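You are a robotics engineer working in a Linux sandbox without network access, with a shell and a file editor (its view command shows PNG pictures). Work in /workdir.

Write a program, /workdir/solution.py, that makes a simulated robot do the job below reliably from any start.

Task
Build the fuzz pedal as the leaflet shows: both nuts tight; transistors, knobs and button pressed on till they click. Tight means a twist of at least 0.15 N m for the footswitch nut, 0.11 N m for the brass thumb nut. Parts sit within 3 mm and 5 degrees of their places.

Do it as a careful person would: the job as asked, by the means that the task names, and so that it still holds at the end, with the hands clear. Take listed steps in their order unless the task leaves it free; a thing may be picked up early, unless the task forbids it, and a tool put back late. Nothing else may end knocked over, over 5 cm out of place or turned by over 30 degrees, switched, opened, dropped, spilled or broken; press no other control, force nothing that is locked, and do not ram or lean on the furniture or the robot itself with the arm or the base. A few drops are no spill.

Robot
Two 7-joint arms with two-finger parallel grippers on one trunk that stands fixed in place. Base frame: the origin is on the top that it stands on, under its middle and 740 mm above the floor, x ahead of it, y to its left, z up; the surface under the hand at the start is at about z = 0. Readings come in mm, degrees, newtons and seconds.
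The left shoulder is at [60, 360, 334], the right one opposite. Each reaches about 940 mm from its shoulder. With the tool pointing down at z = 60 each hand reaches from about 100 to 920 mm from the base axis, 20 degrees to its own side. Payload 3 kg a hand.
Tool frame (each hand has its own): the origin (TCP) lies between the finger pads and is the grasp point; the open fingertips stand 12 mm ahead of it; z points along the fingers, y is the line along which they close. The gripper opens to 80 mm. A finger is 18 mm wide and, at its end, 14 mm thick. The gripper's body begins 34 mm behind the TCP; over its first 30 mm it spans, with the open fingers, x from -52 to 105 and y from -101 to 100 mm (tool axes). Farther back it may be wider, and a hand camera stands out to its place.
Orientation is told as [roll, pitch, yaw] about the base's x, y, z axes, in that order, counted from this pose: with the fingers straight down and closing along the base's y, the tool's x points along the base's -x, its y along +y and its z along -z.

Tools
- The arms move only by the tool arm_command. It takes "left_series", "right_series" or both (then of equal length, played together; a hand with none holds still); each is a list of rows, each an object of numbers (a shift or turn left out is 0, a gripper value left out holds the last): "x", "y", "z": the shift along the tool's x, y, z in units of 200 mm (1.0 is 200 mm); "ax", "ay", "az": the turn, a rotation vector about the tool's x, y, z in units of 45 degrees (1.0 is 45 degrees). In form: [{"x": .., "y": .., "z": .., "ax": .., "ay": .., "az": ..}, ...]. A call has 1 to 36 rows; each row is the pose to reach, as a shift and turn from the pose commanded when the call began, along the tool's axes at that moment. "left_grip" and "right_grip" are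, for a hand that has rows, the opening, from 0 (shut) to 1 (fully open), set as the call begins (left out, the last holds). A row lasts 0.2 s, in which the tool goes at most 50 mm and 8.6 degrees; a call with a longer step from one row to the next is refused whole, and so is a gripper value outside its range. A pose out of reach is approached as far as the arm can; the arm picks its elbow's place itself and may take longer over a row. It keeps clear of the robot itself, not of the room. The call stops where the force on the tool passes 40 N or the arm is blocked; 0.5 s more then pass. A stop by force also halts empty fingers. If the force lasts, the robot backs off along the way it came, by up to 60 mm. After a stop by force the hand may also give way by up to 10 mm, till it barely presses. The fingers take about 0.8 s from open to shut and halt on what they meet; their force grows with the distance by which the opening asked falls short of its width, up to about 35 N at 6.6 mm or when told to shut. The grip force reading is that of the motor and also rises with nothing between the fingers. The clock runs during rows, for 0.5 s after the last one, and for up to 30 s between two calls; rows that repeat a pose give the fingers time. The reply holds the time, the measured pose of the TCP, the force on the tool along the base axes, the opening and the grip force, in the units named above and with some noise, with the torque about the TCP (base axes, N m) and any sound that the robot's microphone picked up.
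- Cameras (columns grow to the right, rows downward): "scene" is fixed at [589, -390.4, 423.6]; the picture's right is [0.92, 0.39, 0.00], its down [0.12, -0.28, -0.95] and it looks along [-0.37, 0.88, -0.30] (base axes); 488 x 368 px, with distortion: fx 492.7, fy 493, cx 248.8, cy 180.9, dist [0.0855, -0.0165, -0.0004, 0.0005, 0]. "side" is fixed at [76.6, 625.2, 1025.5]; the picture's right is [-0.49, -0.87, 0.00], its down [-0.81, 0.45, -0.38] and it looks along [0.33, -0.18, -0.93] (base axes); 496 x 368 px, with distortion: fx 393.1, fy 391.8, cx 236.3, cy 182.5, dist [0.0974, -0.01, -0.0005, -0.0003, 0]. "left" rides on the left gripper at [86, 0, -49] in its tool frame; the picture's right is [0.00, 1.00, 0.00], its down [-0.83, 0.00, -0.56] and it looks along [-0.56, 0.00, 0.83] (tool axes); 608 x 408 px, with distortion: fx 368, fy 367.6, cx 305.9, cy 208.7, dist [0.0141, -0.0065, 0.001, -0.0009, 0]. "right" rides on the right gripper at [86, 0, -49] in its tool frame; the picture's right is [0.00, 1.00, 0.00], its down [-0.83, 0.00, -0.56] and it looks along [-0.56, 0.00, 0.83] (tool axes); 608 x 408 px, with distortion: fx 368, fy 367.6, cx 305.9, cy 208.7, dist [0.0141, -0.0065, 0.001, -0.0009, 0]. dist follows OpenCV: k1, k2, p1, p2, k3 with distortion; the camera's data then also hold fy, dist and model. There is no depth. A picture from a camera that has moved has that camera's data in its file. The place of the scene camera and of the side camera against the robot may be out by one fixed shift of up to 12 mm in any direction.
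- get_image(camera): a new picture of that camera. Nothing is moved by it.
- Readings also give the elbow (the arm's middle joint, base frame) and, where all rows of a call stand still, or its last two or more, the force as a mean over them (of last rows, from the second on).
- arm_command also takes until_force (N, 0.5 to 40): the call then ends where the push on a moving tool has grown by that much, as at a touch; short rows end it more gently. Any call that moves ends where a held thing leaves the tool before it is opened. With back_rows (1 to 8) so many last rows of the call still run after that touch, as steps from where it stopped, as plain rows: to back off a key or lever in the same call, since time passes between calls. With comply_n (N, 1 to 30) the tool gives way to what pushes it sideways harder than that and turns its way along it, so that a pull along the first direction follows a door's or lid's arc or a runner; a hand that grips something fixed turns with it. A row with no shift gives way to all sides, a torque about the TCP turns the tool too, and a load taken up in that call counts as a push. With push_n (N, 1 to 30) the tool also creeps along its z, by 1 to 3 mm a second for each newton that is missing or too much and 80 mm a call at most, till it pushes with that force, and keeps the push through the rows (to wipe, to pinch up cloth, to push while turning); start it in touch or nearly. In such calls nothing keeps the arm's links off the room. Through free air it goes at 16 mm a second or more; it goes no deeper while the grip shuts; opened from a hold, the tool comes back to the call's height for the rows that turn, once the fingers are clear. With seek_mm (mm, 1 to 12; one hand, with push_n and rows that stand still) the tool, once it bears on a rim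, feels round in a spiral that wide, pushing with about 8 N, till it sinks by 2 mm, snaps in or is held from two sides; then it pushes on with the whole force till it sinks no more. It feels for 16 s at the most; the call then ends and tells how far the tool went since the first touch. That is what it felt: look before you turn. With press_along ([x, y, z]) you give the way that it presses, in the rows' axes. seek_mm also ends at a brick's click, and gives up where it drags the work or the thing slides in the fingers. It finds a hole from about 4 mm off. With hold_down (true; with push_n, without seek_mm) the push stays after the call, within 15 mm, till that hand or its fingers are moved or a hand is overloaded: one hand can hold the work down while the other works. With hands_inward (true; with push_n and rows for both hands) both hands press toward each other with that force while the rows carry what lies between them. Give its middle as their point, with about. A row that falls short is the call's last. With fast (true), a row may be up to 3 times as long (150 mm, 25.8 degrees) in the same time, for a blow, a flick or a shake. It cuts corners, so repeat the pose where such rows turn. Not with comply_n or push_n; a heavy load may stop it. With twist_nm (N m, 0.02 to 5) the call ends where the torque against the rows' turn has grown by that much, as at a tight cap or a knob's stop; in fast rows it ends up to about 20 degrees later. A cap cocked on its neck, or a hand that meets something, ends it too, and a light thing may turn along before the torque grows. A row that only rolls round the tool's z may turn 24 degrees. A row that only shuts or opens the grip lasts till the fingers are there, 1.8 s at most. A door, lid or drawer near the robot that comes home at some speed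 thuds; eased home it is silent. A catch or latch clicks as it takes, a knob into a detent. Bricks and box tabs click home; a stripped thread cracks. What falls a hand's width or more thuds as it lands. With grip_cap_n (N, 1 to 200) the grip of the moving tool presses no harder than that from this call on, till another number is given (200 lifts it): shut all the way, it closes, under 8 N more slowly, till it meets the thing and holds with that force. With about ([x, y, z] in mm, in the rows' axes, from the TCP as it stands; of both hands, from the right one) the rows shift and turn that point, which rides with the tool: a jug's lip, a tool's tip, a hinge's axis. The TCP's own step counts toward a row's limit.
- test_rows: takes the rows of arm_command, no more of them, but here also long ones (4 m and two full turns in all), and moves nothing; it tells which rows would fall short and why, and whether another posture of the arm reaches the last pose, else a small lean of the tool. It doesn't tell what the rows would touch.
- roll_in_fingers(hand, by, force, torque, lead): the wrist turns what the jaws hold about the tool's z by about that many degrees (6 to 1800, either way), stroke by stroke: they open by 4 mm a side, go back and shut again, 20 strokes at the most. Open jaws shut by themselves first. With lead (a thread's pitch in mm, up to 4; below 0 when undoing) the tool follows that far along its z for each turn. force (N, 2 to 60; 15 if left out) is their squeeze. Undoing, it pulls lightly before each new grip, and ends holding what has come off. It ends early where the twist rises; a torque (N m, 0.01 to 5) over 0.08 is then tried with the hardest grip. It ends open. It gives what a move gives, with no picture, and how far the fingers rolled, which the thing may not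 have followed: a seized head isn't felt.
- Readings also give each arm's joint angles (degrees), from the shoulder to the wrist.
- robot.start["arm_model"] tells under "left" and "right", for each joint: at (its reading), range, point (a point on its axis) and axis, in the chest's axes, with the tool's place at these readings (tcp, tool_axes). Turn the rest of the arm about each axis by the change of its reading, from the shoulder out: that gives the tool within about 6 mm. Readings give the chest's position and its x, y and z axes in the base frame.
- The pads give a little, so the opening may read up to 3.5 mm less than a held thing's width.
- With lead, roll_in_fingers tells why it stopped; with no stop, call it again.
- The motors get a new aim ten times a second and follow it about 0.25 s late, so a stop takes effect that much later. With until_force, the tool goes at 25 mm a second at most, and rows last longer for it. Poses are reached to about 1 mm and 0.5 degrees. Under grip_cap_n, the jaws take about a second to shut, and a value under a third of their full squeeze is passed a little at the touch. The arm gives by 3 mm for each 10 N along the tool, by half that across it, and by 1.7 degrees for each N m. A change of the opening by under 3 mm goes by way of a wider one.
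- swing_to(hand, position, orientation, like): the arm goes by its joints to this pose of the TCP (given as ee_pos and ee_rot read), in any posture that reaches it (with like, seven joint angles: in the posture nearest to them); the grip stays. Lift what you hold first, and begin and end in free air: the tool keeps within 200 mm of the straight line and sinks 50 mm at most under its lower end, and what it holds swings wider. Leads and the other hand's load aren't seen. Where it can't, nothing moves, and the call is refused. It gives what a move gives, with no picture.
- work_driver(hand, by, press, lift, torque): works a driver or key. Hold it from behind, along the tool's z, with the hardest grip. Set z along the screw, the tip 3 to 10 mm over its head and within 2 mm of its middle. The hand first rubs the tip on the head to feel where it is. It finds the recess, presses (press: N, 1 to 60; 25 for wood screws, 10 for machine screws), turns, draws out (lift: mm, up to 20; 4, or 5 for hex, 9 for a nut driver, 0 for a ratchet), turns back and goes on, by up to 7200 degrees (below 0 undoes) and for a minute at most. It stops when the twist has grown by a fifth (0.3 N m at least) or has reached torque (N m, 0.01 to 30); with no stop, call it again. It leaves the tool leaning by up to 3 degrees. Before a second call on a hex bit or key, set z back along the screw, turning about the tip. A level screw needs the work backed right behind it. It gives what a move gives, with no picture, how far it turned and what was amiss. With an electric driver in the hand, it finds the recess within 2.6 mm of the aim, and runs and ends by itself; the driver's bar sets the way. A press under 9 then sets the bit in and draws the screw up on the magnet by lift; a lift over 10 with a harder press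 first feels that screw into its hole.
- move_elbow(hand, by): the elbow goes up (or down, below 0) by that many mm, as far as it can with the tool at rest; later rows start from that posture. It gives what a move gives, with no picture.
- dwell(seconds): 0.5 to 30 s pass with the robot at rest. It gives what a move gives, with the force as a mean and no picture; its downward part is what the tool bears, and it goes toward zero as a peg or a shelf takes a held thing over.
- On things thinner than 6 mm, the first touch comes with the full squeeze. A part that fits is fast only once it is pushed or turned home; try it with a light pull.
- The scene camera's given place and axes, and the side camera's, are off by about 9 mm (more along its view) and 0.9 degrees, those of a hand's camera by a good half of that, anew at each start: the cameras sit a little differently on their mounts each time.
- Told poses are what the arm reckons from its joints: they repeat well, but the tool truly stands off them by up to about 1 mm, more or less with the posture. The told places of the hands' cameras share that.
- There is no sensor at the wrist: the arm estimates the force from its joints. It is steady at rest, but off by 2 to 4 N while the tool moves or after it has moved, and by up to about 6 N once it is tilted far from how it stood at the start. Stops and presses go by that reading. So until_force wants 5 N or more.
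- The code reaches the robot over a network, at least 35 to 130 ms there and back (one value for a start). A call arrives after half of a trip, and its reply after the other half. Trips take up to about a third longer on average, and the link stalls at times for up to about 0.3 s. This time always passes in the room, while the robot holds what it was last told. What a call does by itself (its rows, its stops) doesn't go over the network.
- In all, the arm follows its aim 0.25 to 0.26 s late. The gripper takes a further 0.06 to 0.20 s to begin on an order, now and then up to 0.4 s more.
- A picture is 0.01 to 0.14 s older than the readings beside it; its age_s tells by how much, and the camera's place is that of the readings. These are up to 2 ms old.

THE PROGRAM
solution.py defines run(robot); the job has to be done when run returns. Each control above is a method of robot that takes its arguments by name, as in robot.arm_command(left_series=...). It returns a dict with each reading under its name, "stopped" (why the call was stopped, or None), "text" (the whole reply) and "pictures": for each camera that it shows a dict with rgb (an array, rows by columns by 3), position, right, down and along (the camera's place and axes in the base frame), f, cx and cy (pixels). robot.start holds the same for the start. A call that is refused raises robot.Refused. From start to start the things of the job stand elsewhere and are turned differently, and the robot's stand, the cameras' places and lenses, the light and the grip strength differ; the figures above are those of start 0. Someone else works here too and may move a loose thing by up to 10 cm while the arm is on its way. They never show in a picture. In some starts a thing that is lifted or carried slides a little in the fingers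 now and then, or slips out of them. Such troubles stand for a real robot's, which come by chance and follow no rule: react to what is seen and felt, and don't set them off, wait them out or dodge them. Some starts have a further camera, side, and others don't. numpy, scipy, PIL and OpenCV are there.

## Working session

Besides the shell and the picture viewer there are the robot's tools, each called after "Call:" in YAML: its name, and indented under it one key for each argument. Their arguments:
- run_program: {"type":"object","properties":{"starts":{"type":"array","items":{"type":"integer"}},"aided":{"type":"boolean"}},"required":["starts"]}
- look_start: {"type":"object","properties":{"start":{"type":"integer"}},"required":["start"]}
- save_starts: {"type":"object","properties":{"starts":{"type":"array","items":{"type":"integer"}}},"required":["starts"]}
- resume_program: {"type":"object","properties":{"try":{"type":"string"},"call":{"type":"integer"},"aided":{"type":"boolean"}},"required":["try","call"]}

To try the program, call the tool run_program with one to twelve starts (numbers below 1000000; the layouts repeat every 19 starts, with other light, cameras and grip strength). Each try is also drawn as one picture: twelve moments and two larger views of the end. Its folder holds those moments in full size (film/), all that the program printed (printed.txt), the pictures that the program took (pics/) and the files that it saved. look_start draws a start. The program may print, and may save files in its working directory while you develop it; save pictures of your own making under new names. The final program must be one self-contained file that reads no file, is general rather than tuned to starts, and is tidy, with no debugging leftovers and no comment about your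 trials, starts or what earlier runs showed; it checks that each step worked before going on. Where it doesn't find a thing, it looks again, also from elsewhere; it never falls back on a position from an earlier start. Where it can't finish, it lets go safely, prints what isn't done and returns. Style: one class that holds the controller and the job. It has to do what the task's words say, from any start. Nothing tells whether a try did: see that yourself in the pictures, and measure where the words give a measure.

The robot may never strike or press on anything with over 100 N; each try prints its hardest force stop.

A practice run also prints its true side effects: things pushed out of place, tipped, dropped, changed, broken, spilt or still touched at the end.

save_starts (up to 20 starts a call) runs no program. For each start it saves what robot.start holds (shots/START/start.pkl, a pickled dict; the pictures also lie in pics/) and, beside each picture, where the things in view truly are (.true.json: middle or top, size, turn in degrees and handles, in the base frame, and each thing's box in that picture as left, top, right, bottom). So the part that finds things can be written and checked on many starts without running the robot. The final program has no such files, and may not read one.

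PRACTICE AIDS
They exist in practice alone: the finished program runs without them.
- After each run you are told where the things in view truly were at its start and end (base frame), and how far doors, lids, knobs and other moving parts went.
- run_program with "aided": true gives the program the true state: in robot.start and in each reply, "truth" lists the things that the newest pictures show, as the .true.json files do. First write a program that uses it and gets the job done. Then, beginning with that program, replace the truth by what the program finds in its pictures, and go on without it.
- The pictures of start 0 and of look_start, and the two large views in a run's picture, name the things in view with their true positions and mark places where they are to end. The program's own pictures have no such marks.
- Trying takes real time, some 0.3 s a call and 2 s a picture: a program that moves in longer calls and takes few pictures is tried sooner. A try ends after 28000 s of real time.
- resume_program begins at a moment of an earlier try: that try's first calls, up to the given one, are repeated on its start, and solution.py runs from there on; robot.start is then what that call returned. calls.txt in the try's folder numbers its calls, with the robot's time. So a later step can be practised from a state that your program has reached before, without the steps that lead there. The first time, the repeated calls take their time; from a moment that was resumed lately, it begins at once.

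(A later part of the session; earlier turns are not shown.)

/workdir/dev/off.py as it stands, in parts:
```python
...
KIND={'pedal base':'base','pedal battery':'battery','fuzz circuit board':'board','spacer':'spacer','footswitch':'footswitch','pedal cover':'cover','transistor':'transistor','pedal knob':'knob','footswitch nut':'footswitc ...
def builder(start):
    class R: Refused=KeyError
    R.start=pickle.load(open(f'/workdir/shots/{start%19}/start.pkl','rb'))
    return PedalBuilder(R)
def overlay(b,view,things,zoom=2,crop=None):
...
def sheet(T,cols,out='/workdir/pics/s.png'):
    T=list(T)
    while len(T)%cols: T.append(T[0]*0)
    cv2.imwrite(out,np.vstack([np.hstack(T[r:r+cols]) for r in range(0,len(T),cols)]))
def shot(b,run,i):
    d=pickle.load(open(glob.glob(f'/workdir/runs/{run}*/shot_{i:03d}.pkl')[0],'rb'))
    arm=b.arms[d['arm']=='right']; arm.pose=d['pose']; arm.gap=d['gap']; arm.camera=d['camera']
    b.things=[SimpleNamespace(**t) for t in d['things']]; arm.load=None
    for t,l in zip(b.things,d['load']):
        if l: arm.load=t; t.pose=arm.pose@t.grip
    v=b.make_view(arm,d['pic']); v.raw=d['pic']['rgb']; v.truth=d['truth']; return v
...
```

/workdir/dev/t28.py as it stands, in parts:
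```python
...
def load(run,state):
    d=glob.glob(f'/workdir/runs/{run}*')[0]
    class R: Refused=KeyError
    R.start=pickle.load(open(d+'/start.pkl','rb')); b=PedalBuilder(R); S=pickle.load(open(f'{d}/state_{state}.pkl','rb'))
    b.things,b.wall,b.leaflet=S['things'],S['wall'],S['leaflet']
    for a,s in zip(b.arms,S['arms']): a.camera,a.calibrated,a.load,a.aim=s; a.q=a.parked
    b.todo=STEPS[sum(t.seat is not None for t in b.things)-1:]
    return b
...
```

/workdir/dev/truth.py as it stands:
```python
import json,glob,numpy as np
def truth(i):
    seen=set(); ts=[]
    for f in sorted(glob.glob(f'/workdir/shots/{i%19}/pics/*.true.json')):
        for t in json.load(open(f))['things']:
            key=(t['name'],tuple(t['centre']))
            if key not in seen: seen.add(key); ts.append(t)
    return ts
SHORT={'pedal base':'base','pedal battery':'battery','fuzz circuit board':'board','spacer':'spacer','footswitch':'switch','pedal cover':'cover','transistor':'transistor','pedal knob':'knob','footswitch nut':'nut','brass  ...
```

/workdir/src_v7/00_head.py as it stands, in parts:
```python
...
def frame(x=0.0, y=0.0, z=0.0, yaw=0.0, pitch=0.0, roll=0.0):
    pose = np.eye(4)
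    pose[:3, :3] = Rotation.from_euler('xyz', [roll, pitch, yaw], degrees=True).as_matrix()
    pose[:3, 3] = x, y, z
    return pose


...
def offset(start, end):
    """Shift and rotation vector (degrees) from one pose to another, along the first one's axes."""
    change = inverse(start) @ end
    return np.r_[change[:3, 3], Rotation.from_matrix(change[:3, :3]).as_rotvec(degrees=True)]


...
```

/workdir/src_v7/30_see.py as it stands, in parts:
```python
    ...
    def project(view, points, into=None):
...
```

```bash
cd /workdir && cat src/50_handle.py
```

```text
    # ---------------------------------------------------------------- handling

    def go(self, arm, poses):
        """Travel to the handiest of the tool poses; gives its number, or None."""
        for _, number, posture in self.options(arm, poses)[:3]:
            if self.travel(arm, posture):
                return number
        return None

    @staticmethod
    def aimed(arm, target, spot, yaw, lean):
        """The tool pose, so turned and leant, from which the target lies at a spot of the camera's frame."""
        pose = frame(yaw=yaw) @ DOWN @ frame(pitch=lean)
        return frame(*(target - carry(pose @ arm.camera, np.array(spot, float)))) @ pose

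    def calibration_poses(self, arm, thing, wanted):
        middle = carry(thing.pose, np.array([0, 0, 25.0 if thing.kind in LARGE else 10.0]))
        return [self.aimed(arm, middle, spot, yaw + turn, lean) for yaw, lean, spot in wanted for turn in (-25, 0, 25)]

    def calibrate(self, arm):
        """Find how the camera sits on the hand, from views of one part from several sides."""
        def merit(thing):
            reachable = {number // 3 for _, number, _ in self.options(arm, self.calibration_poses(arm, thing, CALIBRATION_VIEWS))}
            return (len(reachable) + 2 * (thing.kind == 'cover') + 2 * (thing.kind in LARGE)) * (len(reachable) >= 4)

        merits = [(merit(thing), thing) for thing in self.known() if thing.kind in SYMMETRY]
        for _, thing in sorted((each for each in merits if each[0]), key=lambda each: -each[0]):
            known, views, guides, wanted = thing.pose, [], [], list(CALIBRATION_VIEWS)
            while wanted:
                number = self.go(arm, self.calibration_poses(arm, thing, wanted))
                if number is None:
                    break
                wanted.pop(number // 3)
                view = self.look(arm)
                self.search(view, thing, 28, (-4, 0, 4))
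                share, count = self.fit([thing], [view], (8, 8, 8, 0.7, 0.7, 3), reaches=(10, 6, 4, 2.5, 1.5))
                if share > 0.65 and count > 80:
                    views.append(view)
                    guides.append(inverse(view.tool @ arm.camera) @ thing.pose)
                thing.pose = known
            if len(views) >= 4:
                camera = arm.camera
                self.fit([thing], views, (20, 20, 1, 0, 0, 5), (5, 5, 5, 1, 1, 1), (80, 20, 6), guides)
                share, _ = self.fit([thing], views, (2, 2, 1, 0, 0, 1), (2, 2, 2, 0.5, 0.5, 0.5))
                self.trace('calibrated', arm.name, thing.kind, len(views), share, offset(camera, arm.camera))
                if share > 0.65:
                    self.put(thing, frame(*thing.pose[:2, 3], known[2, 3], heading(thing.pose)))
                    arm.calibrated = True
                    return
                arm.camera, thing.pose = camera, known

    @staticmethod
    def guesses(thing):
        """The poses in which a thing may rest; a small one that was once lost may be tipped otherwise than it seemed."""
        if thing.near is None or thing.kind in SYMMETRY:
            return [thing.pose]
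        up = attitude(thing.pose)
        ground = thing.pose @ inverse(resting(thing.kind, up))
        return ([ground @ resting(thing.kind, end) for end in (BOTH if thing.kind in BLIND_HOLES else [up or 1])]
                + [ground @ frame(yaw=turn) @ resting(thing.kind, 0) for turn in range(-90, 90, 30)])

    def locate(self, thing, views, radius=0.0):
        """Measure a thing in close views, of which the last one counts most; a setback if it is not within the radius."""
        if thing.seat is not None:
            thing.pose = frame(z=thing.seat[2, 3] - thing.pose[2, 3]) @ thing.pose
        known, fits = thing.pose, []
        for thing.pose, reach in [(known, 0.0)] + [(pose, radius) for pose in self.guesses(thing) if radius]:
            if reach:
                self.search(views[-1], thing, reach, self.search_turns(thing))
            share, count = self.fit([thing], views, self.sliding(thing, 3, 0.5, 3), reaches=(5, 3, 2, 1.5, 1.5))
            fits.append(((share - 0.3) * count, share * (count >= 20), thing.pose))
        _, share, thing.pose = max(fits, key=lambda each: each[0])
        if len(views) > 1 and len(self.outline(views[-1], thing)[0]) >= 40:
            share, count = self.fit([thing], views[-1:], self.sliding(thing, 1.5, 0.1, 1), reaches=(6, 4, 2.5, 1.5, 1.5))
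        self.trace('locate', thing.kind, share, count, offset(known, thing.pose), np.array([fit[0] for fit in fits]).round())
        if share < 0.38:
            self.lose(thing)
            raise RuntimeError(f'the {thing.kind} is not where it was')
        self.put(thing, thing.pose)

    def swivel(self, view, thing, axis):
        """Measure a thing again that may have turned about an upright axis; gives the share of its edges found."""
        turns = np.arange(-45, 46, 1.5)
        poses = [turned(thing.pose, axis, turn) for turn in turns]
        merits = [self.match(view, thing, pose, np.zeros((1, 3)), 1)[0] for pose in poses] - np.abs(turns) / 500
        thing.pose = poses[merits.argmax()]
        return self.fit([thing], [view], self.sliding(thing, 2, 0, 3), reaches=(5, 3, 2, 1.5, 1.5))[0]

    @staticmethod
    def sliding(thing, across, up, turn):
        """The spread, along and about its own axes, of a thing that can only slide and turn on the table."""
        vertical = np.abs(thing.pose[2, :3])
        return np.r_[across + (up - across) * vertical, turn * vertical]

    def vantage(self, arm, posture, thing):
        """Of the postures beside this one, the one from which the thing shows best, with no load hanging over it."""
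        tool, view = self.links(arm, posture)[0, 7], self.blank(arm)
        shifts = np.array([(-back, aside, 0) for back in (0, 35, 70, 105, -60) for aside in (0, -55, 55, -110, 110)])
        poses = np.array([frame(*carry(frame(yaw=heading(tool)), shift)) @ tool for shift in shifts])
        postures, reached = self.follow(arm, np.tile(posture, (len(poses), 1)), poses)
        merits = reached * (self.arm_gap(arm, postures) > 15) * (1 - length(shifts * (1, 1.5, 0) + (35, 0, 0)) / 400)
        for number in np.flatnonzero(merits):
            view.tool = poses[number]
            over = arm.load and (np.abs((inverse(thing.pose) @ view.tool)[:2, 3]) < np.add(SHAPES[thing.kind][0][3:5], 12)).all()
            merits[number] *= len(self.outline(view, thing, step=3)[0]) * (0.6 if over else 1)
        return postures[merits.argmax()] if merits.any() else posture

    def look_at(self, arm, thing):
        """Take a picture of a thing under the hand."""
        self.move(arm, self.links(arm, self.vantage(arm, arm.q, thing))[0, 7])
        return self.look(arm)

    def blank(self, arm):
        return self.make_view(arm, self.robot.start['pictures'][arm.name])

    @staticmethod
    def grips(kind, fetching=False, up=1):
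        """The ways to hold a part: the tool's pose in its frame, the width between the pads, and a cost."""
        holds, rest, highest = HOLDS[kind] + SPARE_HOLDS.get(kind, []) * fetching, resting(kind, up), SHAPES[kind][0][6] - 3.5
        if not up:
            sides = [(holds[0][3], (0, 180)), (-2 * rest[0, 3], (90, 270))][:1 if kind in SYMMETRY else 2]
            highest = rest[2, 3] - 3
            holds = [(0, 0, tips, width, turns) for tips in (1.5, highest) for width, turns in sides]
        found = []
        for number, (x, y, tips, width, turns) in enumerate(holds):
            for lean, ahead in LEANS[:None if fetching else 1]:
                tool = frame(ahead * np.sign(lean)) @ DOWN @ frame(pitch=lean)
                corner = carry(tool, np.array([(9, 0, 12), (-9, 0, 12)]))[:, 2].min()
                height = max(tips - corner, 2.5 - carry(tool, HAND_CORNERS)[:, 2].min())
                if height + corner > max(tips, highest) + 0.5:
                    continue
                found += [SimpleNamespace(pose=inverse(rest) @ frame(x, y, height, turn) @ tool, width=width, tumbled=None,
                                          cost=(abs(lean) + abs(x)) / 20 + ahead + 0.3 * number) for turn in turns]
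        return found

    def tumbling_grips(self, kind, up):
        """The ways to hold a part so as to tip it from its head to its side, or from there to its foot.

        Each comes with the grip that it counts as once the part is tipped.
        """
        rest, width, found = resting(kind, 0), HOLDS[kind][0][3], []
        for leans in TUMBLES:
            tools = np.array([DOWN @ frame(pitch=lean) for lean in leans])
            heights = np.maximum(1.2 - carry(tools, self.hand_corners(0))[..., 2].min(1), (rest[2, 3], 2 - rest[0, 3]))
            ahead, along = np.linalg.solve(tools[:, 2, [0, 2]], heights - (rest[2, 3], 3 - rest[0, 3]))
            low, high = tools @ frame(ahead, 0, along)
            poses = [inverse(rest) @ frame(z=rest[2, 3], yaw=180 * (leans[0] < 0)) @ low, frame(z=3 - rest[0, 3]) @ high]
            if up < 0:
                poses = resting(kind, -1) @ poses[::-1]
            after = SimpleNamespace(pose=poses[1], width=width, cost=0)
            found.append(SimpleNamespace(pose=poses[0], width=width, cost=0, tumbled=after))
        return found

    def holds(self, kind, places, grips, play, things):
        """The ways, clear of the things, to hold a part at one of the places with one of the grips."""
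        places = np.array([place @ frame(yaw=turn) for place in places
                           for turn in (SYMMETRY.get(kind, ANY_TURN) if attitude(place) else (0,))])
        found = []
        for grip in grips:
            tools = places @ grip.pose
            gaps = np.min([self.hand_gap(above(tools, rise), grip.width + play, things)
                           for rise in ((0, 10, 25) if tools[:, 2, 2].max() > -0.99 else (0,))], 0)
            found += [SimpleNamespace(grip=grip, place=place, tool=tool, cost=grip.cost + 6 / (gap + 1))
                      for place, tool, gap in zip(places, tools, gaps) if gap > 0.7]
        return found

    def stances(self, arm, holds, start=None, margin=5.0):
        """The holds that the arm can take, each with the posture over it, cheapest first."""
        found = [SimpleNamespace(**{**vars(holds[i]), 'cost': holds[i].cost + cost, 'arm': arm, 'posture': posture})
                 for cost, i, posture in self.options(arm, [hold.tool for hold in holds], HOVER, margin, start)]
        return sorted(found, key=lambda stance: stance.cost)

    def takes(self, thing, things, grips=None, margin=5.0):
        """The stances in which either arm can take the thing from among the things, cheapest first."""
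        holds = self.holds(thing.kind, [thing.pose], grips or self.grips(thing.kind, True, attitude(thing.pose)), 10, things)
        found = [take for arm in self.arms for take in self.stances(arm, holds, margin=margin)]
        for take in found:
            take.cost += 1.5 * self.idle(take.arm) + 3 * (not take.arm.calibrated)
        return sorted(found, key=lambda take: take.cost)

    def plan(self, thing, places, fetching=False, start=None):
        """The cheapest way to take the thing, where it is or at another start, and to put it at one of the places."""
        origin = SimpleNamespace(kind=thing.kind, pose=thing.pose if start is None else start)
        up, best, tried = attitude(origin.pose), None, set()
        if not places:
            return None
        grips = self.grips(thing.kind, fetching, up) if attitude(places[0]) == up else self.tumbling_grips(thing.kind, up)
        for take in self.takes(origin, self.known(thing), grips, 5 if fetching else 12):
            if (take.arm.name, id(take.grip)) in tried or best and best.cost < take.cost + take.grip.cost + 1:
                continue
            tried.add((take.arm.name, id(take.grip)))
            holds = self.holds(thing.kind, places, [take.grip.tumbled or take.grip], 5, self.known(thing))
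            for put in self.stances(take.arm, holds, take.posture)[:1]:
                if not best or take.cost + put.cost < best.cost:
                    best = SimpleNamespace(cost=take.cost + put.cost, thing=thing, take=take, put=put)
        return best

    def reach(self, arm, posture):
        if not self.travel(arm, posture):
            raise RuntimeError('the arm found no way')

    def check_grip(self, arm, view):
        """A setback if the held part has slid or turned in the fingers, so that it is put down and taken afresh."""
        thing, known = arm.load, view.tool @ arm.load.grip
        thing.pose = known
        before = self.fit([thing], [view], (0.3, 0.3, 0.3, 0, 0, 0), reaches=(2, 1.5))[0]
        slides = np.array([(x, 0, z) for x in np.arange(-3, 3.1, 0.5) for z in np.arange(-1, 10, 0.5)])
        shifts, pinch, fits = slides @ view.tool[:3, :3].T, np.abs(thing.grip[1, :3]), []
        for turn, tilt in [(turn, tilt) for turn in (0, -3, 3)[:1 + 2 * (thing.kind == 'board')]
                           for tilt in (0, -4, 4)[:1 + 2 * (thing.kind in SYMMETRY)]]:
            pose = view.tool @ frame(yaw=turn, pitch=tilt) @ thing.grip
            merits = self.match(view, thing, pose, shifts, 0) - length(slides * (0.03, 0, 0.01))
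            thing.pose = frame(*shifts[merits.argmax()]) @ pose
            share, count = self.fit([thing], [view], np.r_[0.6 - 0.4 * pinch, 3 * pinch + (0, 0, 2 * (thing.kind == 'board'))])
            fits.append(((share - 0.01 * abs(tilt)) * (count > 20), thing.pose))
        share, thing.pose = max(fits, key=lambda each: each[0])
        points = self.cloud(thing.kind, 8)
        moved = length(carry(thing.pose, points) - carry(known, points)).max()
        self.trace('grip', thing.kind, before, share, moved, offset(known, thing.pose))
        if share > max(before + 0.15, 0.4) and moved > 2.2 and self.whim < 3:
            raise RuntimeError(f'the {thing.kind} has slid in the fingers')

    def come_to(self, thing, stance):
        """Look at the thing from close by and lower the open fingers beside it."""
        arm, grip, opening = stance.arm, stance.grip.pose, stance.grip.width + 10
        if not arm.calibrated:
            self.calibrate(arm)
        self.put(thing, stance.place)
        self.reach(arm, self.vantage(arm, stance.posture, thing))
        views = [self.look(arm)]
        self.locate(thing, views, 12)
        if length(offset(stance.place, thing.pose)[3:]) > 30:
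            raise RuntimeError(f'the {thing.kind} does not rest as it seemed')
        if self.hand_gap([thing.pose @ grip], opening, self.known(thing))[0] < 0.2:
            raise RuntimeError(f'there is no room for this grip on the {thing.kind}')
        clear = carry(thing.pose, self.cloud(thing.kind))[:, 2].max() + 20 - (thing.pose @ grip)[2, 3]
        self.move(arm, above(thing.pose @ grip, HOVER), above(thing.pose @ grip, clear), opening=opening)
        self.locate(thing, views + [self.look(arm)])
        self.move(arm, above(thing.pose @ grip, clear - 2), thing.pose @ grip, until_force=10)
        if length(offset(thing.pose @ grip, arm.pose)[:3]) > 2.5:
            arm.refused.append(stance.posture)
            raise RuntimeError(f'the fingers met something on the way to the {thing.kind}')

    def pick(self, plan):
        """Take the thing, see how it sits in the fingers and lift it."""
        thing, arm, grip, width = plan.thing, plan.take.arm, plan.take.grip.pose, plan.take.grip.width
        self.trace('pick', thing.kind, arm.name, plan.cost, offset(np.eye(4), grip))
        self.come_to(thing, plan.take)
        self.move(arm, opening=0)
        self.trace('gripped', offset(thing.pose @ grip, arm.pose), arm.gap, arm.force)
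        if not width - 3.5 < arm.gap < width + 1.5:
            self.move(arm, opening=width + 10)
            self.lose(thing)
            raise RuntimeError(f'the fingers did not close on the {thing.kind}')
        thing.grip, thing.width, arm.load = inverse(arm.pose) @ thing.pose, arm.gap, thing
        thing.origin, thing.returns = thing.pose, 0
        spread = self.sliding(thing, 0.1, 1, 2) + np.r_[1.5 * np.abs(thing.grip[1, :3]), 0, 0, 0]
        share, count = self.fit([thing], [self.look(arm)], spread)
        self.trace('in hand', share, count, offset(thing.origin, thing.pose))
        thing.grip = inverse(arm.pose) @ thing.pose
        if plan.take.grip.tumbled:
            thing.grip, thing.origin = inverse(plan.take.grip.tumbled.pose), plan.put.place
        self.move(arm, above(arm.aim, HOVER))

    def placings(self, arm, places):
        """The stances in which the arm can put its load at one of the places."""
        grip = SimpleNamespace(pose=inverse(arm.load.grip), width=arm.gap, cost=0)
        return self.stances(arm, self.holds(arm.load.kind, places, [grip], 5, self.known()), arm.q)

    def release(self, arm):
        thing, arm.load = arm.load, None
        self.put(thing, arm.pose @ thing.grip)
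        self.move(arm, opening=arm.gap + 5)
        self.move(arm, above(arm.aim, HOVER))

    def set_down(self, arm, places):
        """Put the load on the table, at the handiest of the places where nothing is in its way."""
        thing, tried = arm.load, []
        for stance in self.placings(arm, list(places)):
            if len(tried) == 3 or any(length(stance.place[:3, 3] - old) < 10 for old in tried):
                continue
            tried.append(stance.place[:3, 3])
            if not self.travel(arm, stance.posture):
                continue
            thing.pose = arm.pose @ thing.grip
            if thing.kind in LARGE and arm.gap < 10 and self.swivel(self.look(arm), thing, arm.pose[:3, 3]) > 0.5:
                self.trace('swivelled', offset(arm.pose @ thing.grip, thing.pose))
                thing.grip = inverse(arm.pose) @ thing.pose
            home = stance.place @ inverse(thing.grip)
            self.move(arm, above(home, HOVER), above(home, 14))
            self.move(arm, frame(z=4) @ home, frame(z=-5) @ home, step=2.5, until_force=7)
            if arm.pose[2, 3] - home[2, 3] < 7:
                self.release(arm)
                return self.put(thing, stance.place)
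            self.move(arm, above(home, HOVER))
        raise RuntimeError(f'the {thing.kind} could not be put down')

    def shift(self, plan):
        self.pick(plan)
        self.set_down(plan.take.arm, [plan.put.place])

    def free_places(self, thing, near, apart=0.0, yaw=0.0, things=None):
        """Handy places with room for the thing and the fingers; first those so far from a point, and so turned."""
        floor = np.ones((500, 500), np.uint8)
        for other in things or self.known(thing) + self.reserved:
            cells = carry(other.pose, self.cloud(other.kind, 8))[:, :2] / 3 + 150
            cv2.fillConvexPoly(floor, cv2.convexHull(cells.astype(np.int32)), 0)
        floor = 3 * cv2.distanceTransform(floor, cv2.DIST_L2, 5)
        spots = np.array([(x, y) for x in range(170, 470, 15) for y in np.arange(self.wall - 640, self.wall - 110, 15)])
        turns = range(-180, 180, 30) if len(SYMMETRY.get(thing.kind, ())) == 1 else (0,)
        places = np.tile([frame(yaw=yaw + turn) for turn in turns], (len(spots), 1, 1))
        places[:, :2, 3] = np.repeat(spots, len(turns), 0)
        a, b = SHAPES[thing.kind][0][3:5]
        sole = [(x, y, 90) for x in np.linspace(-a, a, int(a / 6) + 2) for y in np.linspace(-b, b, int(b / 6) + 2)]
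        columns, rows, _ = np.moveaxis(carry(places, np.array(sole)) / 3 + 150, -1, 0).astype(int)
        room = floor[rows, columns].min(1)
        cramped = (130 - self.room_gap(carry(places, np.array([(-a, 0, 90), (a, 0, 90)]))).min(1)).clip(0)
        merit = np.minimum(room, 40) - 0.5 * cramped - 0.1 * np.abs(length(places[:, :2, 3] - near[:2]) - apart)
        merit = np.where(room > 14, merit - 0.05 * np.abs(np.tile(turns, len(spots))), -np.inf)
        ends = carry(places, np.array([(a, 0, 0)]))[:, 0]
        while np.isfinite(merit.max()):
            yield places[merit.argmax()]
            merit[length(ends - ends[merit.argmax()]) < 50] = -np.inf

    def loose(self):
        return [thing for thing in self.known() if thing.kind in HOLDS and thing.seat is None]

    def apart(self, one, other):
        """How far apart two things are, seen from above."""
        one, other = (carry(thing.pose, self.cloud(thing.kind, 8))[:, :2] for thing in (one, other))
        return length(one[:, None] - other).min()

    def blockers(self, thing, spared):
        """The loose neighbours that keep the hand from the thing."""
        loose = [other for other in self.loose() if not among(other, spared)]
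        staying = [other for other in self.known(thing) if not among(other, loose)]
        if not self.takes(thing, staying):
            return []
        for other in sorted(loose, key=lambda other: -self.apart(thing, other)):
            if self.takes(thing, staying + [other]):
                staying.append(other)
        return [other for other in loose if not among(other, staying)]

    def rakes(self, cover, things):
        """The stances with the fingers behind a long side of the cover, from which it can be drawn into reach."""
        _, _, _, _, half, _, top = SHAPES['cover'][0]
        grips = [SimpleNamespace(pose=frame(along, side * (half + 11.5), top + 3, 90 * side) @ DOWN @ frame(pitch=lean),
                                 pull=-side * RAKE, width=64, cost=abs(along) / 10 - lean / 10)
                 for side in BOTH if self.takes(SimpleNamespace(kind='cover', pose=cover.pose @ frame(0, -side * RAKE)), things)
                 for along in (0, -15, 15, -30, 30) for lean in (0, -18, -30, -35, -40)]
        holds = self.holds('cover', [cover.pose], grips, 10, things + [cover])
        return sorted((stance for arm in self.arms for stance in self.stances(arm, holds)), key=lambda stance: stance.cost)

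    def rake(self, cover, spared):
        """Draw the cover away from what keeps the hand from gripping it; False if there is no way to."""
        stances = self.rakes(cover, [other for other in self.known(cover) if not among(other, self.loose())])
        if not stances:
            return False
        arm, grip, reserved = stances[0].arm, stances[0].grip, self.reserved
        places = np.array([cover.pose @ frame(0, grip.pull * share) for share in np.linspace(0, 1.2, 7)])
        lane = [SimpleNamespace(kind='cover', pose=place) for place in places]
        self.reserved = reserved + lane
        cleared = all(self.relocate(other, lambda: self.free_places(other, places[-1, :3, 3], 280), spared)
                      for other in self.loose() if other is not cover and (
                          min(self.apart(other, each) for each in lane) < 15 or self.hand_gap(places @ grip.pose, 74, [other]).min() < 3))
        self.reserved = reserved
        if cleared:
            self.come_to(cover, stances[0])
            cover.pose = cover.pose @ frame(0, grip.pull)
            self.move(arm, cover.pose @ grip.pose, step=5, until_force=15)
            self.move(arm, frame(z=TRAVEL_FLOOR - 30) @ arm.aim)
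        return cleared

    def relocate(self, thing, find_places, spared=()):
        """Move a loose thing to one of the first places found, after what is in the hand's way; False if there is no way to."""
        spared = [*spared, thing]
        for _ in range(4):
            if self.takes(thing, self.known(thing)):
                places = iter(find_places())
                while some := list(islice(places, 3)):
                    if plan := self.plan(thing, some, True):
                        self.shift(plan)
                        return True
                return False
            if not any(self.relocate(other, lambda: self.free_places(other, thing.pose[:3, 3], 280), spared)
                       for other in self.blockers(thing, spared)) and not (thing.kind == 'cover' and self.rake(thing, spared)):
                break
        return False

    def resting_places(self, thing, near, up):
        """Some free places near a point, for a part in some attitude."""
        return [place @ frame(yaw=turn) @ resting(thing.kind, up) for place in islice(self.free_places(thing, near), 12)
                for turn in range(0, 360, 360 if up else 45)]

    def tumble(self, thing):
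        """Tip a part a quarter turn towards standing; it is first moved if the leaning hand has too little room."""
        up = attitude(thing.pose)

        def way(start):
            plan = self.plan(thing, self.resting_places(thing, start[:3, 3], up + 1)[:24 if up else 4], start=start)
            return plan if plan and plan.cost < 9 + 4 * self.whim else None

        if not way(thing.pose):
            self.relocate(thing, lambda: filter(way, self.resting_places(thing, thing.pose[:3, 3], up)))
        plan = way(thing.pose)
        if not plan:
            raise RuntimeError(f'there is no room to turn the {thing.kind} over')
        self.shift(plan)

    def set_right(self, thing):
        """Stand a dropped part up; if it has twice failed to fit, it is taken to stand on its head."""
        if thing.near is not None and thing.misfits > 1 and attitude(thing.pose) > 0:
            thing.pose, thing.misfits = thing.pose @ resting(thing.kind, -1), 0
        while attitude(thing.pose) < 1:
            self.tumble(thing)

    def roll_room(self, arm, posture, pose):
        """How far the tool can roll back and forth at a pose near a posture, in degrees."""
        room = []
        for way in (-10, 10):
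            turn, now = 0, posture
            while True:
                now, reached = self.follow(arm, now, pose @ frame(yaw=turn + way))
                if not reached[0] or abs(now[0, 6]) > 2.6 or self.arm_gap(arm, now)[0] < 12 or abs(turn) == 140:
                    break
                turn += way
            room.append(turn)
        return room
```

```bash
cd /workdir && sed -n 28,56p src/60_job.py; grep -n "p1[5-9][0-9]\]" runs/063_start164/trace.txt | cut -c1-200 | grep -v stroke | head -70
```

```text
            self.move(arm, frame(z=HOVER) @ home)
        host, known = self.host(step), thing.pose
        seat = min((step.seat @ frame(yaw=turn) for turn in SYMMETRY.get(thing.kind, ANY_TURN)),
                   key=lambda pose: abs(offset(host.pose @ pose, known)[5]))
        thing.pose = host.pose @ seat
        share, count = self.fit([thing], [self.look_at(arm, thing)], (1.5, 1.5, 1, 0, 0, 2), reaches=(6, 4, 2.5, 1.5))
        error = offset(host.pose @ seat, thing.pose)
        self.trace('confirm', thing.kind, share, count, error)
        if share < 0.3 or length(error[:3]) > 3:
            self.lose(thing)
            raise RuntimeError(f'the {step.kind} is not in its seat')
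        return seat @ nudge(error * (1, 1, 0, 0, 0, 1) * (thing.kind in LARGE))

    def press(self, arm, thing, home, step):
        """Push the part on till it clicks: in the fingers or, once it stands free and straight, with their tips."""
        clicked = False
        if arm.load:
            clicked = self.feel_in(arm, home, step, (7, 13))[1] or self.lower(arm, home, 13)[1]
            self.release(arm)
        if not clicked:
            top = frame(z=SHAPES[step.kind][0][6] - HOLDS[step.kind][0][2]) @ home
            self.move(arm, frame(z=16) @ top)
            self.move(arm, opening=0)
            clicked = any(self.lower(arm, top, force)[1] for force in (9, 17, 26))
            self.move(arm, frame(z=HOVER) @ top)
        if not clicked:
            raise RuntimeError(f'the {step.kind} did not click')
        return step.seat

357:[807s #539 p150] turn 2 0.86
358:[807s #539 p150]     along 2 true -86.00 -61.00
360:[813s #543 p151] turn 6 0.89
361:[813s #543 p151]     along 6 true -86.00 -61.00
363:[819s #547 p152] turn 4 0.94
364:[819s #547 p152]     along 4 true -86.00 -61.00
366:[825s #551 p153] turn 2 0.86
367:[825s #551 p153]     along 2 true -86.00 -61.00
369:[832s #555 p154] turn 6 0.89
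370:[832s #555 p154]     along 6 true -86.00 -62.00
372:[838s #559 p155] turn 3 0.94
373:[838s #559 p155]     along 3 true -86.00 -62.00
375:[844s #563 p156] turn 2 0.86
376:[844s #563 p156]     along 2 true -86.00 -62.00
378:[850s #567 p157] turn 6 0.89
379:[850s #567 p157]     along 6 true -86.00 -62.00
381:[856s #571 p158] turn 4 0.93
382:[856s #571 p158]     along 4 true -86.00 -63.00
384:[863s #575 p159] turn 2 0.86
385:[863s #575 p159]     along 2 true -86.00 -63.00
387:[868s #579 p160] turn 7 0.89
388:[868s #579 p160]     along 7 true -86.00 -63.00
390:[875s #583 p161] turn 6 0.92
391:[875s #583 p161]     along 6 true -86.00 -64.00
393:[881s #587 p162] turn 1 0.86
394:[881s #587 p162]     along 1 true -86.00 -63.00
395:[881s #587 p162] tightened 57 4 1 0
396:[892s #594 p162] play -0.00 [ 7.4 -3.6]
397:[894s #595 p162] saved 595
398:[894s #595 p162] ==== STEP footswitch nut
399:[894s #595 p162] pick footswitch nut left 7.46 [  0.     0.    16.69   0.   162.     0.  ]
400:[908s #601 p163] locate footswitch nut 0.49 136 [-0.84  1.73 -0.02  0.   -0.   -0.  ] [26. 23.]
401:[910s #603 p164] locate footswitch nut 0.20 136 [-0.01  0.97  0.25 -0.   -0.    0.  ] [8.]
402:[910s #603 p164] SETBACK the footswitch nut is not where it was
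403:[930s #617 p168] survey 4 ['l', 'l', 'l', 'r'] [ 1  2  0 11 53]
404:[930s #617 p168] found footswitch nut 0.48 [370.43 486.26   0.  ] 0.01 1
405:[930s #617 p168] pick footswitch nut left 8.37 [  0.     0.    16.69   0.   162.     0.  ]
406:[948s #623 p169] locate footswitch nut 0.52 136 [-0.26  0.59  0.02 -0.   -0.   -0.  ] [30. 22. -6. -0.  0.  9.  5. -6.]
407:[950s #625 p170] locate footswitch nut 0.19 137 [-0.41 -0.37  0.1   0.   -0.   -0.  ] [7.]
408:[950s #625 p170] SETBACK the footswitch nut is not where it was
409:[962s #633 p172] survey 2 ['l', 'l'] [ 1  3 63]
410:[962s #633 p172] found footswitch nut 0.55 [371.91 488.41   0.  ] -0.00 1
411:[962s #633 p172] pick footswitch nut left 7.37 [  0.     0.    16.69   0.   162.     0.  ]
412:[970s #635 p172] swing ended elsewhere left [ -77.   13.   64. -143.  -19.  131.  -40.] [ -73.   12.   60. -144.  -17.  131.  -42.]
413:[974s #638 p173] locate footswitch nut 0.55 137 [-2.09  5.44  0.06  0.   -0.   -0.  ] [ -6.  34.  -2.  -4. -10.  -1.   8. -12.]
414:[976s #640 p174] locate footswitch nut 0.13 137 [ 0.44  0.35  0.14  0.   -0.   -0.  ] [14.]
415:[976s #640 p174] SETBACK the footswitch nut is not where it was
416:[986s #647 p176] survey 2 ['l', 'l'] [ 1  3 62]
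417:[986s #647 p176] found footswitch nut 0.52 [372.08 488.7    0.  ] -0.00 1
418:[986s #647 p176] pick footswitch nut left 6.54 [  0.     0.    16.69   0.   162.     0.  ]
419:[999s #652 p177] locate footswitch nut 0.58 137 [-2.7   5.53  0.07  0.   -0.   -0.  ] [-6. 38. -8. -6. -3. -2.  3. -3.]
420:[1000s #654 p178] locate footswitch nut 0.19 136 [ 1.21 -0.45  0.09 -0.   -0.   -0.  ] [14.]
421:[1000s #654 p178] SETBACK the footswitch nut is not where it was
422:[1011s #661 p180] survey 2 ['l', 'l'] [ 1  3 62]
423:[1011s #661 p180] found footswitch nut 0.50 [371.94 488.69   0.  ] -0.00 1
424:[1011s #661 p180] pick footswitch nut left 6.91 [  0.     0.    16.69   0.   162.     0.  ]
425:[1022s #666 p181] locate footswitch nut 0.53 137 [-0.6   3.01  0.02 -0.   -0.   -0.  ] [-15.  31.   1.  -3.  -0.  15.   5. -11.]
426:[1023s #668 p182] locate footswitch nut 0.22 136 [ 0.2   0.95  0.02 -0.    0.   -0.  ] [22.]
427:[1023s #668 p182] SETBACK the footswitch nut is not where it was
428:[1035s #676 p184] survey 2 ['l', 'l'] [ 1  3 62]
429:[1035s #676 p184] found footswitch nut 0.58 [371.97 488.42   0.  ] -0.00 1
430:[1035s #676 p184] pick footswitch nut left 6.63 [  0.     0.    16.69   0.   162.     0.  ]
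431:[1047s #681 p185] locate footswitch nut 0.50 137 [-2.07  2.85  0.02  0.   -0.    0.  ] [-16.  27. -10.  -2.   4.   0.  -8.  -8.]
432:[1048s #683 p186] locate footswitch nut 0.15 137 [-0.27  0.38 -0.02  0.   -0.    0.  ] [4.]
433:[1048s #683 p186] SETBACK the footswitch nut is not where it was
434:[1060s #691 p188] survey 2 ['l', 'l'] [ 1  3 63]
435:[1060s #691 p188] found footswitch nut 0.53 [372.02 488.83   0.  ] -0.00 1
436:[1060s #691 p188] pick footswitch nut left 7.13 [  0.     0.    16.69   0.   162.     0.  ]
437:[1071s #696 p189] locate footswitch nut 0.46 137 [-2.09  4.76  0.04  0.   -0.   -0.  ] [ -7.  23. -12. -10.  -9.  -4.  12. -11.]
438:[1073s #698 p190] locate footswitch nut 0.21 137 [ 0.87  0.5   0.07 -0.    0.   -0.  ] [9.]
```

```bash
cd /workdir && cat > dev/t35.py <<'E'
exec(open('/workdir/dev/off.py').read())
# crop round a truth thing in shots: run name ids
run=sys.argv[1]; name=sys.argv[2]; b=builder(int(glob.glob(f'/workdir/runs/{run}*')[0].split('start')[1])); T=[]
for i in map(int,sys.argv[3:]):
    v=shot(b,run,i)
    tr=[t for t in v.truth if KIND.get(t['name'])==name]
    print(i,[(t['centre'],t['yaw'],t['tilt']) for t in tr],[t.pose[:3,3].round(1) for t in b.things if t.kind==name and t.pose is not None], 'cam',offset(builder(1).arms[0].camera,v.arm.camera))
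    if not tr: continue
    t=tr[0]; th=SimpleNamespace(kind=name,pose=frame(*t['centre'][:2],0,t['yaw']+90),seat=None)
    b.things=[x for x in b.things if x.kind!=name]
    for things in ([],[th]):
        im=overlay(b,v,things,3); c=b.project(v,np.array([t['centre']],float))[0]*3
        T.append(cv2.getRectSubPix(im,(330,330),(float(c[0]),float(c[1]))))
sheet(T,4)
E
python3 dev/t35.py 063_start164 "footswitch nut" 163 164 169 170 173 174
```

```text
163 [([370.0, 487.0, 5.0], 170.0, 0)] [array([371.2, 487.2,   0. ])] cam [ 1.21  5.81  5.68 -0.21 -0.31 -0.23]
164 [([370.0, 487.0, 5.0], 170.0, 0)] [array([369.7, 485.9,  -0. ])] cam [ 1.21  5.81  5.68 -0.21 -0.31 -0.23]
169 [([370.0, 487.0, 5.0], 170.0, 0)] [array([370.4, 486.3,   0. ])] cam [ 1.21  5.81  5.68 -0.21 -0.31 -0.23]
170 [([370.0, 487.0, 5.0], 170.0, 0)] [array([369.9, 485.9,   0. ])] cam [ 1.21  5.81  5.68 -0.21 -0.31 -0.23]
173 [([370.0, 487.0, 5.0], 170.0, 0)] [array([371.9, 488.4,   0. ])] cam [ 1.21  5.81  5.68 -0.21 -0.31 -0.23]
174 [([370.0, 487.0, 5.0], 170.0, 0)] [array([366.5, 486.3,   0.1])] cam [ 1.21  5.81  5.68 -0.21 -0.31 -0.23]
```

View /workdir/pics/s.png

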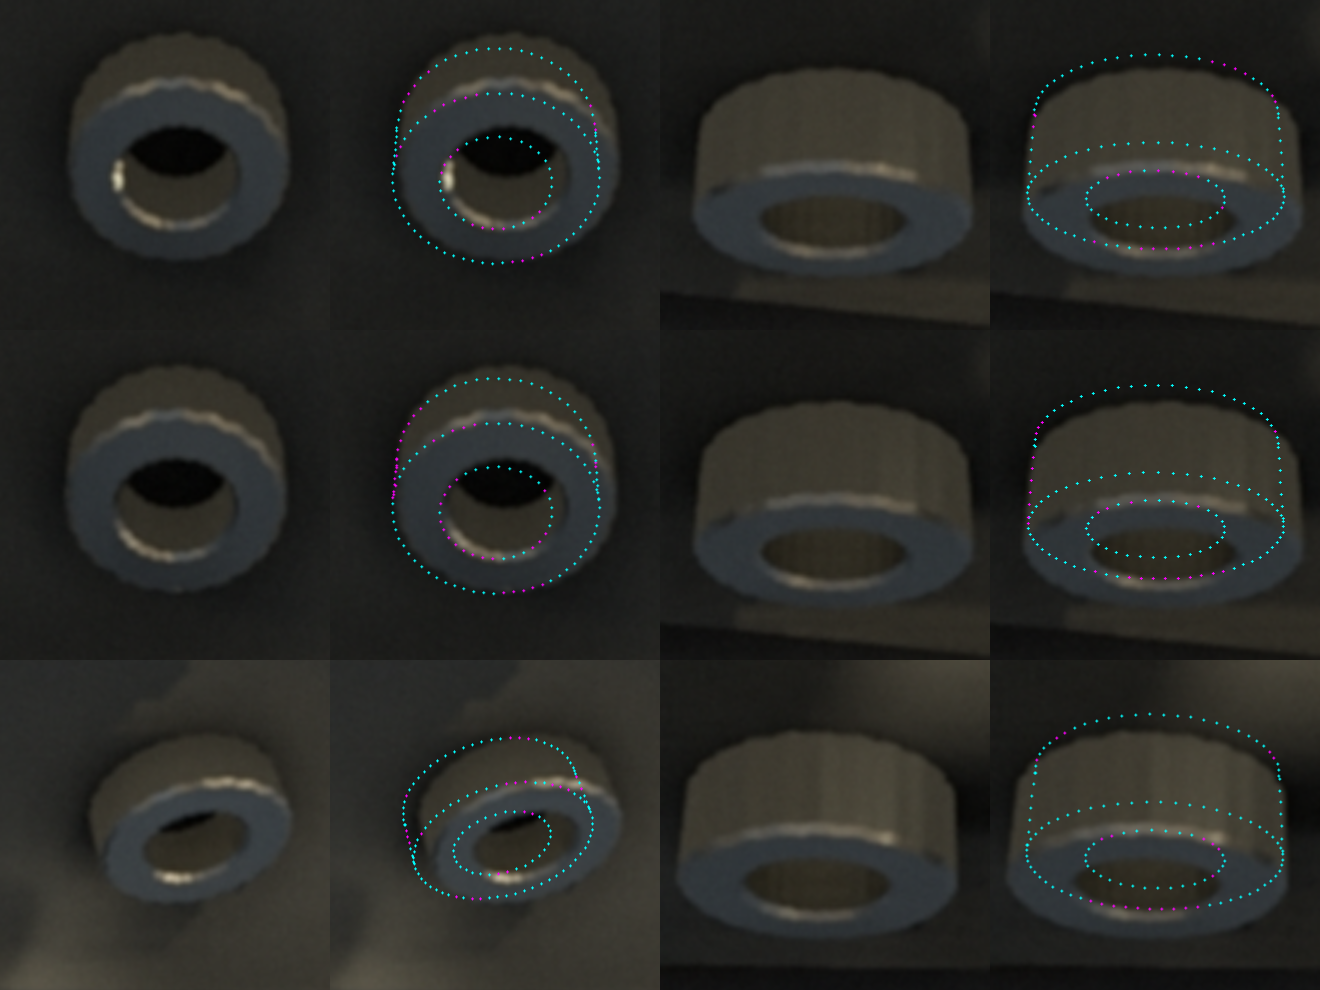

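```bash
cd /workdir && grep -n "calibrated\|locate\|pick\|room" runs/063_start164/trace.txt | cut -c1-170 | head -70; python3 - <<'E'
import pickle
d=pickle.load(open('/workdir/runs/063_start164/shot_164.pkl','rb'))
for t in d['truth']: print(t)
E
```

```text
1:[12s #9 p1] room 544.50 [504.  178.5  -4. ] 0.69
6:[76s #48 p19] calibrated right base 7 0.80 [ 3.05 -0.71 13.76 -0.05 -0.59 -0.31]
8:[107s #66 p27] calibrated left cover 8 0.66 [ 0.65  6.    5.74 -0.23 -0.17 -0.16]
9:[107s #66 p27] room 552.00 [516. 172.  -3.] 2.29
29:[107s #66 p27] pick battery right 3.90 [  0.   0.  16. 180.  -0.   0.]
30:[141s #71 p28] locate battery 0.79 98 [-0.39  0.15 -0.28  0.   -0.    0.55] [48. 46.]
31:[143s #73 p29] locate battery 0.88 98 [-0.54  0.08 -0.23  0.   -0.   -0.95] [86.]
36:[151s #80 p31] locate base 0.82 846 [ 0.09 -0.02 -0.13 -0.    0.    0.  ] [436. 436.]
39:[153s #82 p32] locate base 0.72 396 [-0.11  0.02 -0.13 -0.    0.    0.11] [594.]
47:[160s #88 p33] pick board right 3.44 [ 10.5   0.   17.  180.   -0.    0. ]
48:[162s #90 p34] locate board 0.83 563 [-1.39 -0.97 -0.16  0.   -0.    0.02] [300. 299.]
49:[164s #92 p35] locate board 0.85 522 [-0.32  0.1  -0.16  0.   -0.   -0.03] [555.]
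54:[172s #98 p37] locate base 0.76 687 [ 0.42  0.18  0.03 -0.    0.   -0.15] [314. 312.]
57:[174s #100 p38] locate base 0.83 368 [ 0.    0.06 -0.01 -0.    0.   -0.02] [508.]
65:[183s #106 p39] pick transistor right 3.16 [  0.    0.   18.5   0.  180.    0. ]
66:[187s #109 p40] locate transistor 0.85 59 [-0.48  2.46  0.02  0.    0.    0.  ] [-1. 33.]
67:[189s #111 p41] locate transistor 0.73 59 [-0.35 -0.13  0.06  0.   -0.    0.  ] [49.]
72:[195s #117 p43] locate board 0.84 573 [ 0.18 -0.01 -0.2  -0.    0.    0.09] [309. 306.]
75:[197s #119 p44] locate board 0.68 545 [-0.47  0.25 -0.25 -0.    0.   -0.1 ] [417.]
82:[205s #125 p44] pick transistor right 3.12 [  0.    0.   18.5   0.  180.    0. ]
83:[208s #127 p45] locate transistor 0.97 59 [ 0.19  2.08  0.05 -0.    0.    0.  ] [39. 39.]
84:[210s #129 p46] locate transistor 0.75 59 [-0.05  0.16  0.05 -0.    0.    0.  ] [71.]
89:[215s #135 p48] locate board 0.80 593 [-0.12  0.78 -0.22 -0.    0.    0.08] [298. 294.]
93:[217s #137 p49] locate board 0.60 224 [-0.09 -0.09 -0.19 -0.    0.    0.36] [352.]
100:[222s #141 p49] pick spacer right 1.56 [  0.   0.  17.   0. 180.   0.]
101:[225s #143 p50] locate spacer 0.93 93 [-0.64 -1.82  0.01  0.   -0.    0.  ] [-3. 58.]
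102:[227s #145 p51] locate spacer 0.96 94 [-0.07 -0.19 -0.02 -0.   -0.   -0.  ] [122.]
107:[232s #151 p53] locate base 0.81 441 [-0.4  -0.23 -0.36  0.    0.   -0.52] [224. 222.]
110:[234s #153 p54] locate base 0.90 287 [ 0.52  0.48 -0.63  0.    0.    0.08] [301.]
118:[241s #159 p55] pick spacer right 1.86 [  0.   0.  17.   0. 180.   0.]
119:[243s #161 p56] locate spacer 0.87 93 [ 1.19  0.63 -0.04  0.   -0.    0.  ] [52. 53.]
120:[244s #163 p57] locate spacer 0.93 94 [ 0.06  0.16  0.47 -0.   -0.    0.  ] [97.]
125:[251s #169 p59] locate base 0.76 360 [ 0.12 -0.46 -0.38 -0.    0.   -0.06] [164. 161.]
128:[253s #171 p60] locate base 0.82 71 [-0.36  0.14 -0.29  0.    0.    0.01] [197.]
136:[263s #179 p61] pick footswitch right 2.12 [  0.   0.  22.   0. 180.   0.]
137:[266s #181 p62] locate footswitch 0.69 201 [-0.47 -0.17  0.01  0.    0.    1.04] [79. 79.]
138:[267s #183 p63] locate footswitch 0.60 200 [ 1.24 -0.26  0.01  0.   -0.    0.24] [124.]
143:[274s #189 p65] locate base 0.83 618 [-0.34  0.34 -0.18  0.    0.   -0.  ] [328. 328.]
146:[277s #191 p66] locate base 0.78 306 [ 0.09  0.32 -0.25 -0.   -0.   -0.  ] [446.]
154:[284s #199 p67] pick cover right 5.59 [-34.   0.  32.   0. 180.   0.]
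155:[288s #201 p68] locate cover 0.98 259 [ 0.35 -0.02 -0.44  0.   -0.    0.05] [175. 175.]
156:[289s #203 p69] locate cover 0.06 185 [-0.22  0.03 -0.07  0.   -0.   -0.11] [130.]
162:[348s #245 p86] pick cover right 6.50 [ 34.   0.  32. 180.  -0.   0.]
163:[356s #247 p87] locate cover 0.92 289 [-0.75  0.29 -0.41 -0.   -0.    0.05] [179. 179.]
164:[358s #249 p88] locate cover 0.88 213 [ 0.01 -0.13 -0.14 -0.    0.   -0.04] [286.]
169:[365s #256 p90] locate base 0.88 236 [ 0.15 -0.52  0.16 -0.    0.   -0.11] [137. 133.]
172:[367s #258 p91] locate base 0.57 82 [-0.47 -0.44  0.16 -0.    0.    0.02] [144.]
180:[378s #264 p92] pick thumb nut right 2.44 [  0.     0.    16.69   0.   162.     0.  ]
181:[381s #266 p93] locate thumb nut 0.88 94 [ 0.05 -0.    0.05 -0.   -0.    0.  ] [55. 55.]
182:[383s #268 p94] locate thumb nut 0.67 94 [-0.04  0.07  0.02  0.    0.    0.  ] [87.]
186:[395s #278 p95] pick button left 34.85 [   7.      0.     18.71   -0.   -125.     -0.  ]
188:[408s #285 p96] locate button 0.76 102 [-0.96 -2.05  0.03  0.    0.   -0.  ] [41. 47.]
189:[410s #287 p97] locate button 0.56 89 [ 2.61 -0.3   0.01 -0.    0.   -0.  ] [22.]
195:[426s #299 p98] pick thumb nut right 6.05 [  0.    0.   14.5   0.  180.    0. ]
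196:[436s #304 p99] locate thumb nut 0.97 94 [ 0.77 -0.71  0.08 -0.   -0.    0.  ] [63. 62.]
197:[438s #306 p100] locate thumb nut 0.75 94 [-0.25  0.34 -0.06  0.   -0.    0.  ] [87.]
202:[445s #312 p102] locate cover 0.99 224 [-0.01  0.14 -0.68  0.   -0.   -0.01] [154. 154.]
205:[447s #314 p103] locate cover 0.81 111 [ 0.04  0.15 -0.6   0.   -0.   -0.07] [211.]
399:[894s #595 p162] pick footswitch nut left 7.46 [  0.     0.    16.69   0.   162.     0.  ]
400:[908s #601 p163] locate footswitch nut 0.49 136 [-0.84  1.73 -0.02  0.   -0.   -0.  ] [26. 23.]
401:[910s #603 p164] locate footswitch nut 0.20 136 [-0.01  0.97  0.25 -0.   -0.    0.  ] [8.]
405:[930s #617 p168] pick footswitch nut left 8.37 [  0.     0.    16.69   0.   162.     0.  ]
406:[948s #623 p169] locate footswitch nut 0.52 136 [-0.26  0.59  0.02 -0.   -0.   -0.  ] [30. 22. -6. -0.  0.  9.  5. -6.]
407:[950s #625 p170] locate footswitch nut 0.19 137 [-0.41 -0.37  0.1   0.   -0.   -0.  ] [7.]
411:[962s #633 p172] pick footswitch nut left 7.37 [  0.     0.    16.69   0.   162.     0.  ]
413:[974s #638 p173] locate footswitch nut 0.55 137 [-2.09  5.44  0.06  0.   -0.   -0.  ] [ -6.  34.  -2.  -4. -10.  -1.   8. -12.]
414:[976s #640 p174] locate footswitch nut 0.13 137 [ 0.44  0.35  0.14  0.   -0.   -0.  ] [14.]
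418:[986s #647 p176] pick footswitch nut left 6.54 [  0.     0.    16.69   0.   162.     0.  ]
419:[999s #652 p177] locate footswitch nut 0.58 137 [-2.7   5.53  0.07  0.   -0.   -0.  ] [-6. 38. -8. -6. -3. -2.  3. -3.]
420:[1000s #654 p178] locate footswitch nut 0.19 136 [ 1.21 -0.45  0.09 -0.   -0.   -0.  ] [14.]
{'name': 'pedal base', 'centre': [322.0, 204.0, 29.0], 'size': [64.0, 180.0, 57.0], 'yaw': -86.0, 'tilt': 0, 'foot_top_z': [0.0, 57.0]}
{'name': 'pedal battery', 'centre': [351.0, 206.0, 15.0], 'size': [26.0, 48.0, 18.0], 'yaw': -86.0, 'tilt': 0, 'foot_top_z': [6.0, 24.0]}
{'name': 'fuzz circuit board', 'centre': [349.0, 206.0, 44.0], 'size': [46.0, 103.0, 36.0], 'yaw': -86.0, 'tilt': 0, 'foot_top_z': [26.0, 62.0]}
{'name': 'spacer', 'centre': [391.0, 209.0, 37.0], 'size': [13.0, 13.0, 17.0], 'yaw': -7.0, 'tilt': 0, 'foot_top_z': [28.0, 45.0]}
{'name': 'spacer', 'centre': [307.0, 203.0, 37.0], 'size': [13.0, 13.0, 17.0], 'yaw': -68.0, 'tilt': 0, 'foot_top_z': [28.0, 45.0]}
{'name': 'footswitch', 'centre': [259.0, 200.0, 43.0], 'size': [20.0, 20.0, 50.0], 'yaw': -177.0, 'tilt': 0, 'foot_top_z': [18.0, 68.0]}
{'name': 'pedal cover', 'centre': [322.0, 205.0, 28.0], 'size': [56.0, 172.0, 43.0], 'yaw': -86.0, 'tilt': 0, 'foot_top_z': [6.0, 49.0]}
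{'name': 'transistor', 'centre': [332.0, 191.0, 36.0], 'size': [10.0, 10.0, 15.0], 'yaw': 120.0, 'tilt': 0, 'foot_top_z': [28.0, 43.0]}
{'name': 'pedal knob', 'centre': [226.0, 61.0, 8.0], 'size': [17.0, 17.0, 15.0], 'yaw': -114.0, 'tilt': 0, 'foot_top_z': [0.0, 15.0]}
{'name': 'transistor', 'centre': [330.0, 218.0, 36.0], 'size': [10.0, 10.0, 15.0], 'yaw': -91.0, 'tilt': 0, 'foot_top_z': [28.0, 43.0]}
{'name': 'pedal knob', 'centre': [454.0, 151.0, 8.0], 'size': [17.0, 17.0, 15.0], 'yaw': -112.0, 'tilt': 0, 'foot_top_z': [0.0, 15.0]}
{'name': 'footswitch nut', 'centre': [370.0, 487.0, 5.0], 'size': [24.0, 24.0, 9.0], 'yaw': 170.0, 'tilt': 0, 'foot_top_z': [0.0, 9.0]}
{'name': 'brass thumb nut', 'centre': [391.0, 209.0, 54.0], 'size': [16.0, 16.0, 11.0], 'yaw': -63.0, 'tilt': 0, 'foot_top_z': [49.0, 60.0]}
{'name': 'footswitch button', 'centre': [276.0, 21.0, 6.0], 'size': [22.0, 22.0, 12.0], 'yaw': -135.0, 'tilt': 0, 'foot_top_z': [0.0, 12.0]}
{'name': 'pedal leaflet', 'centre': [608.0, 166.0, 133.0], 'size': [420.0, 193.0, 265.0], 'yaw': -93.0, 'tilt': 0, 'foot_top_z': [0.0, 265.0]}
```

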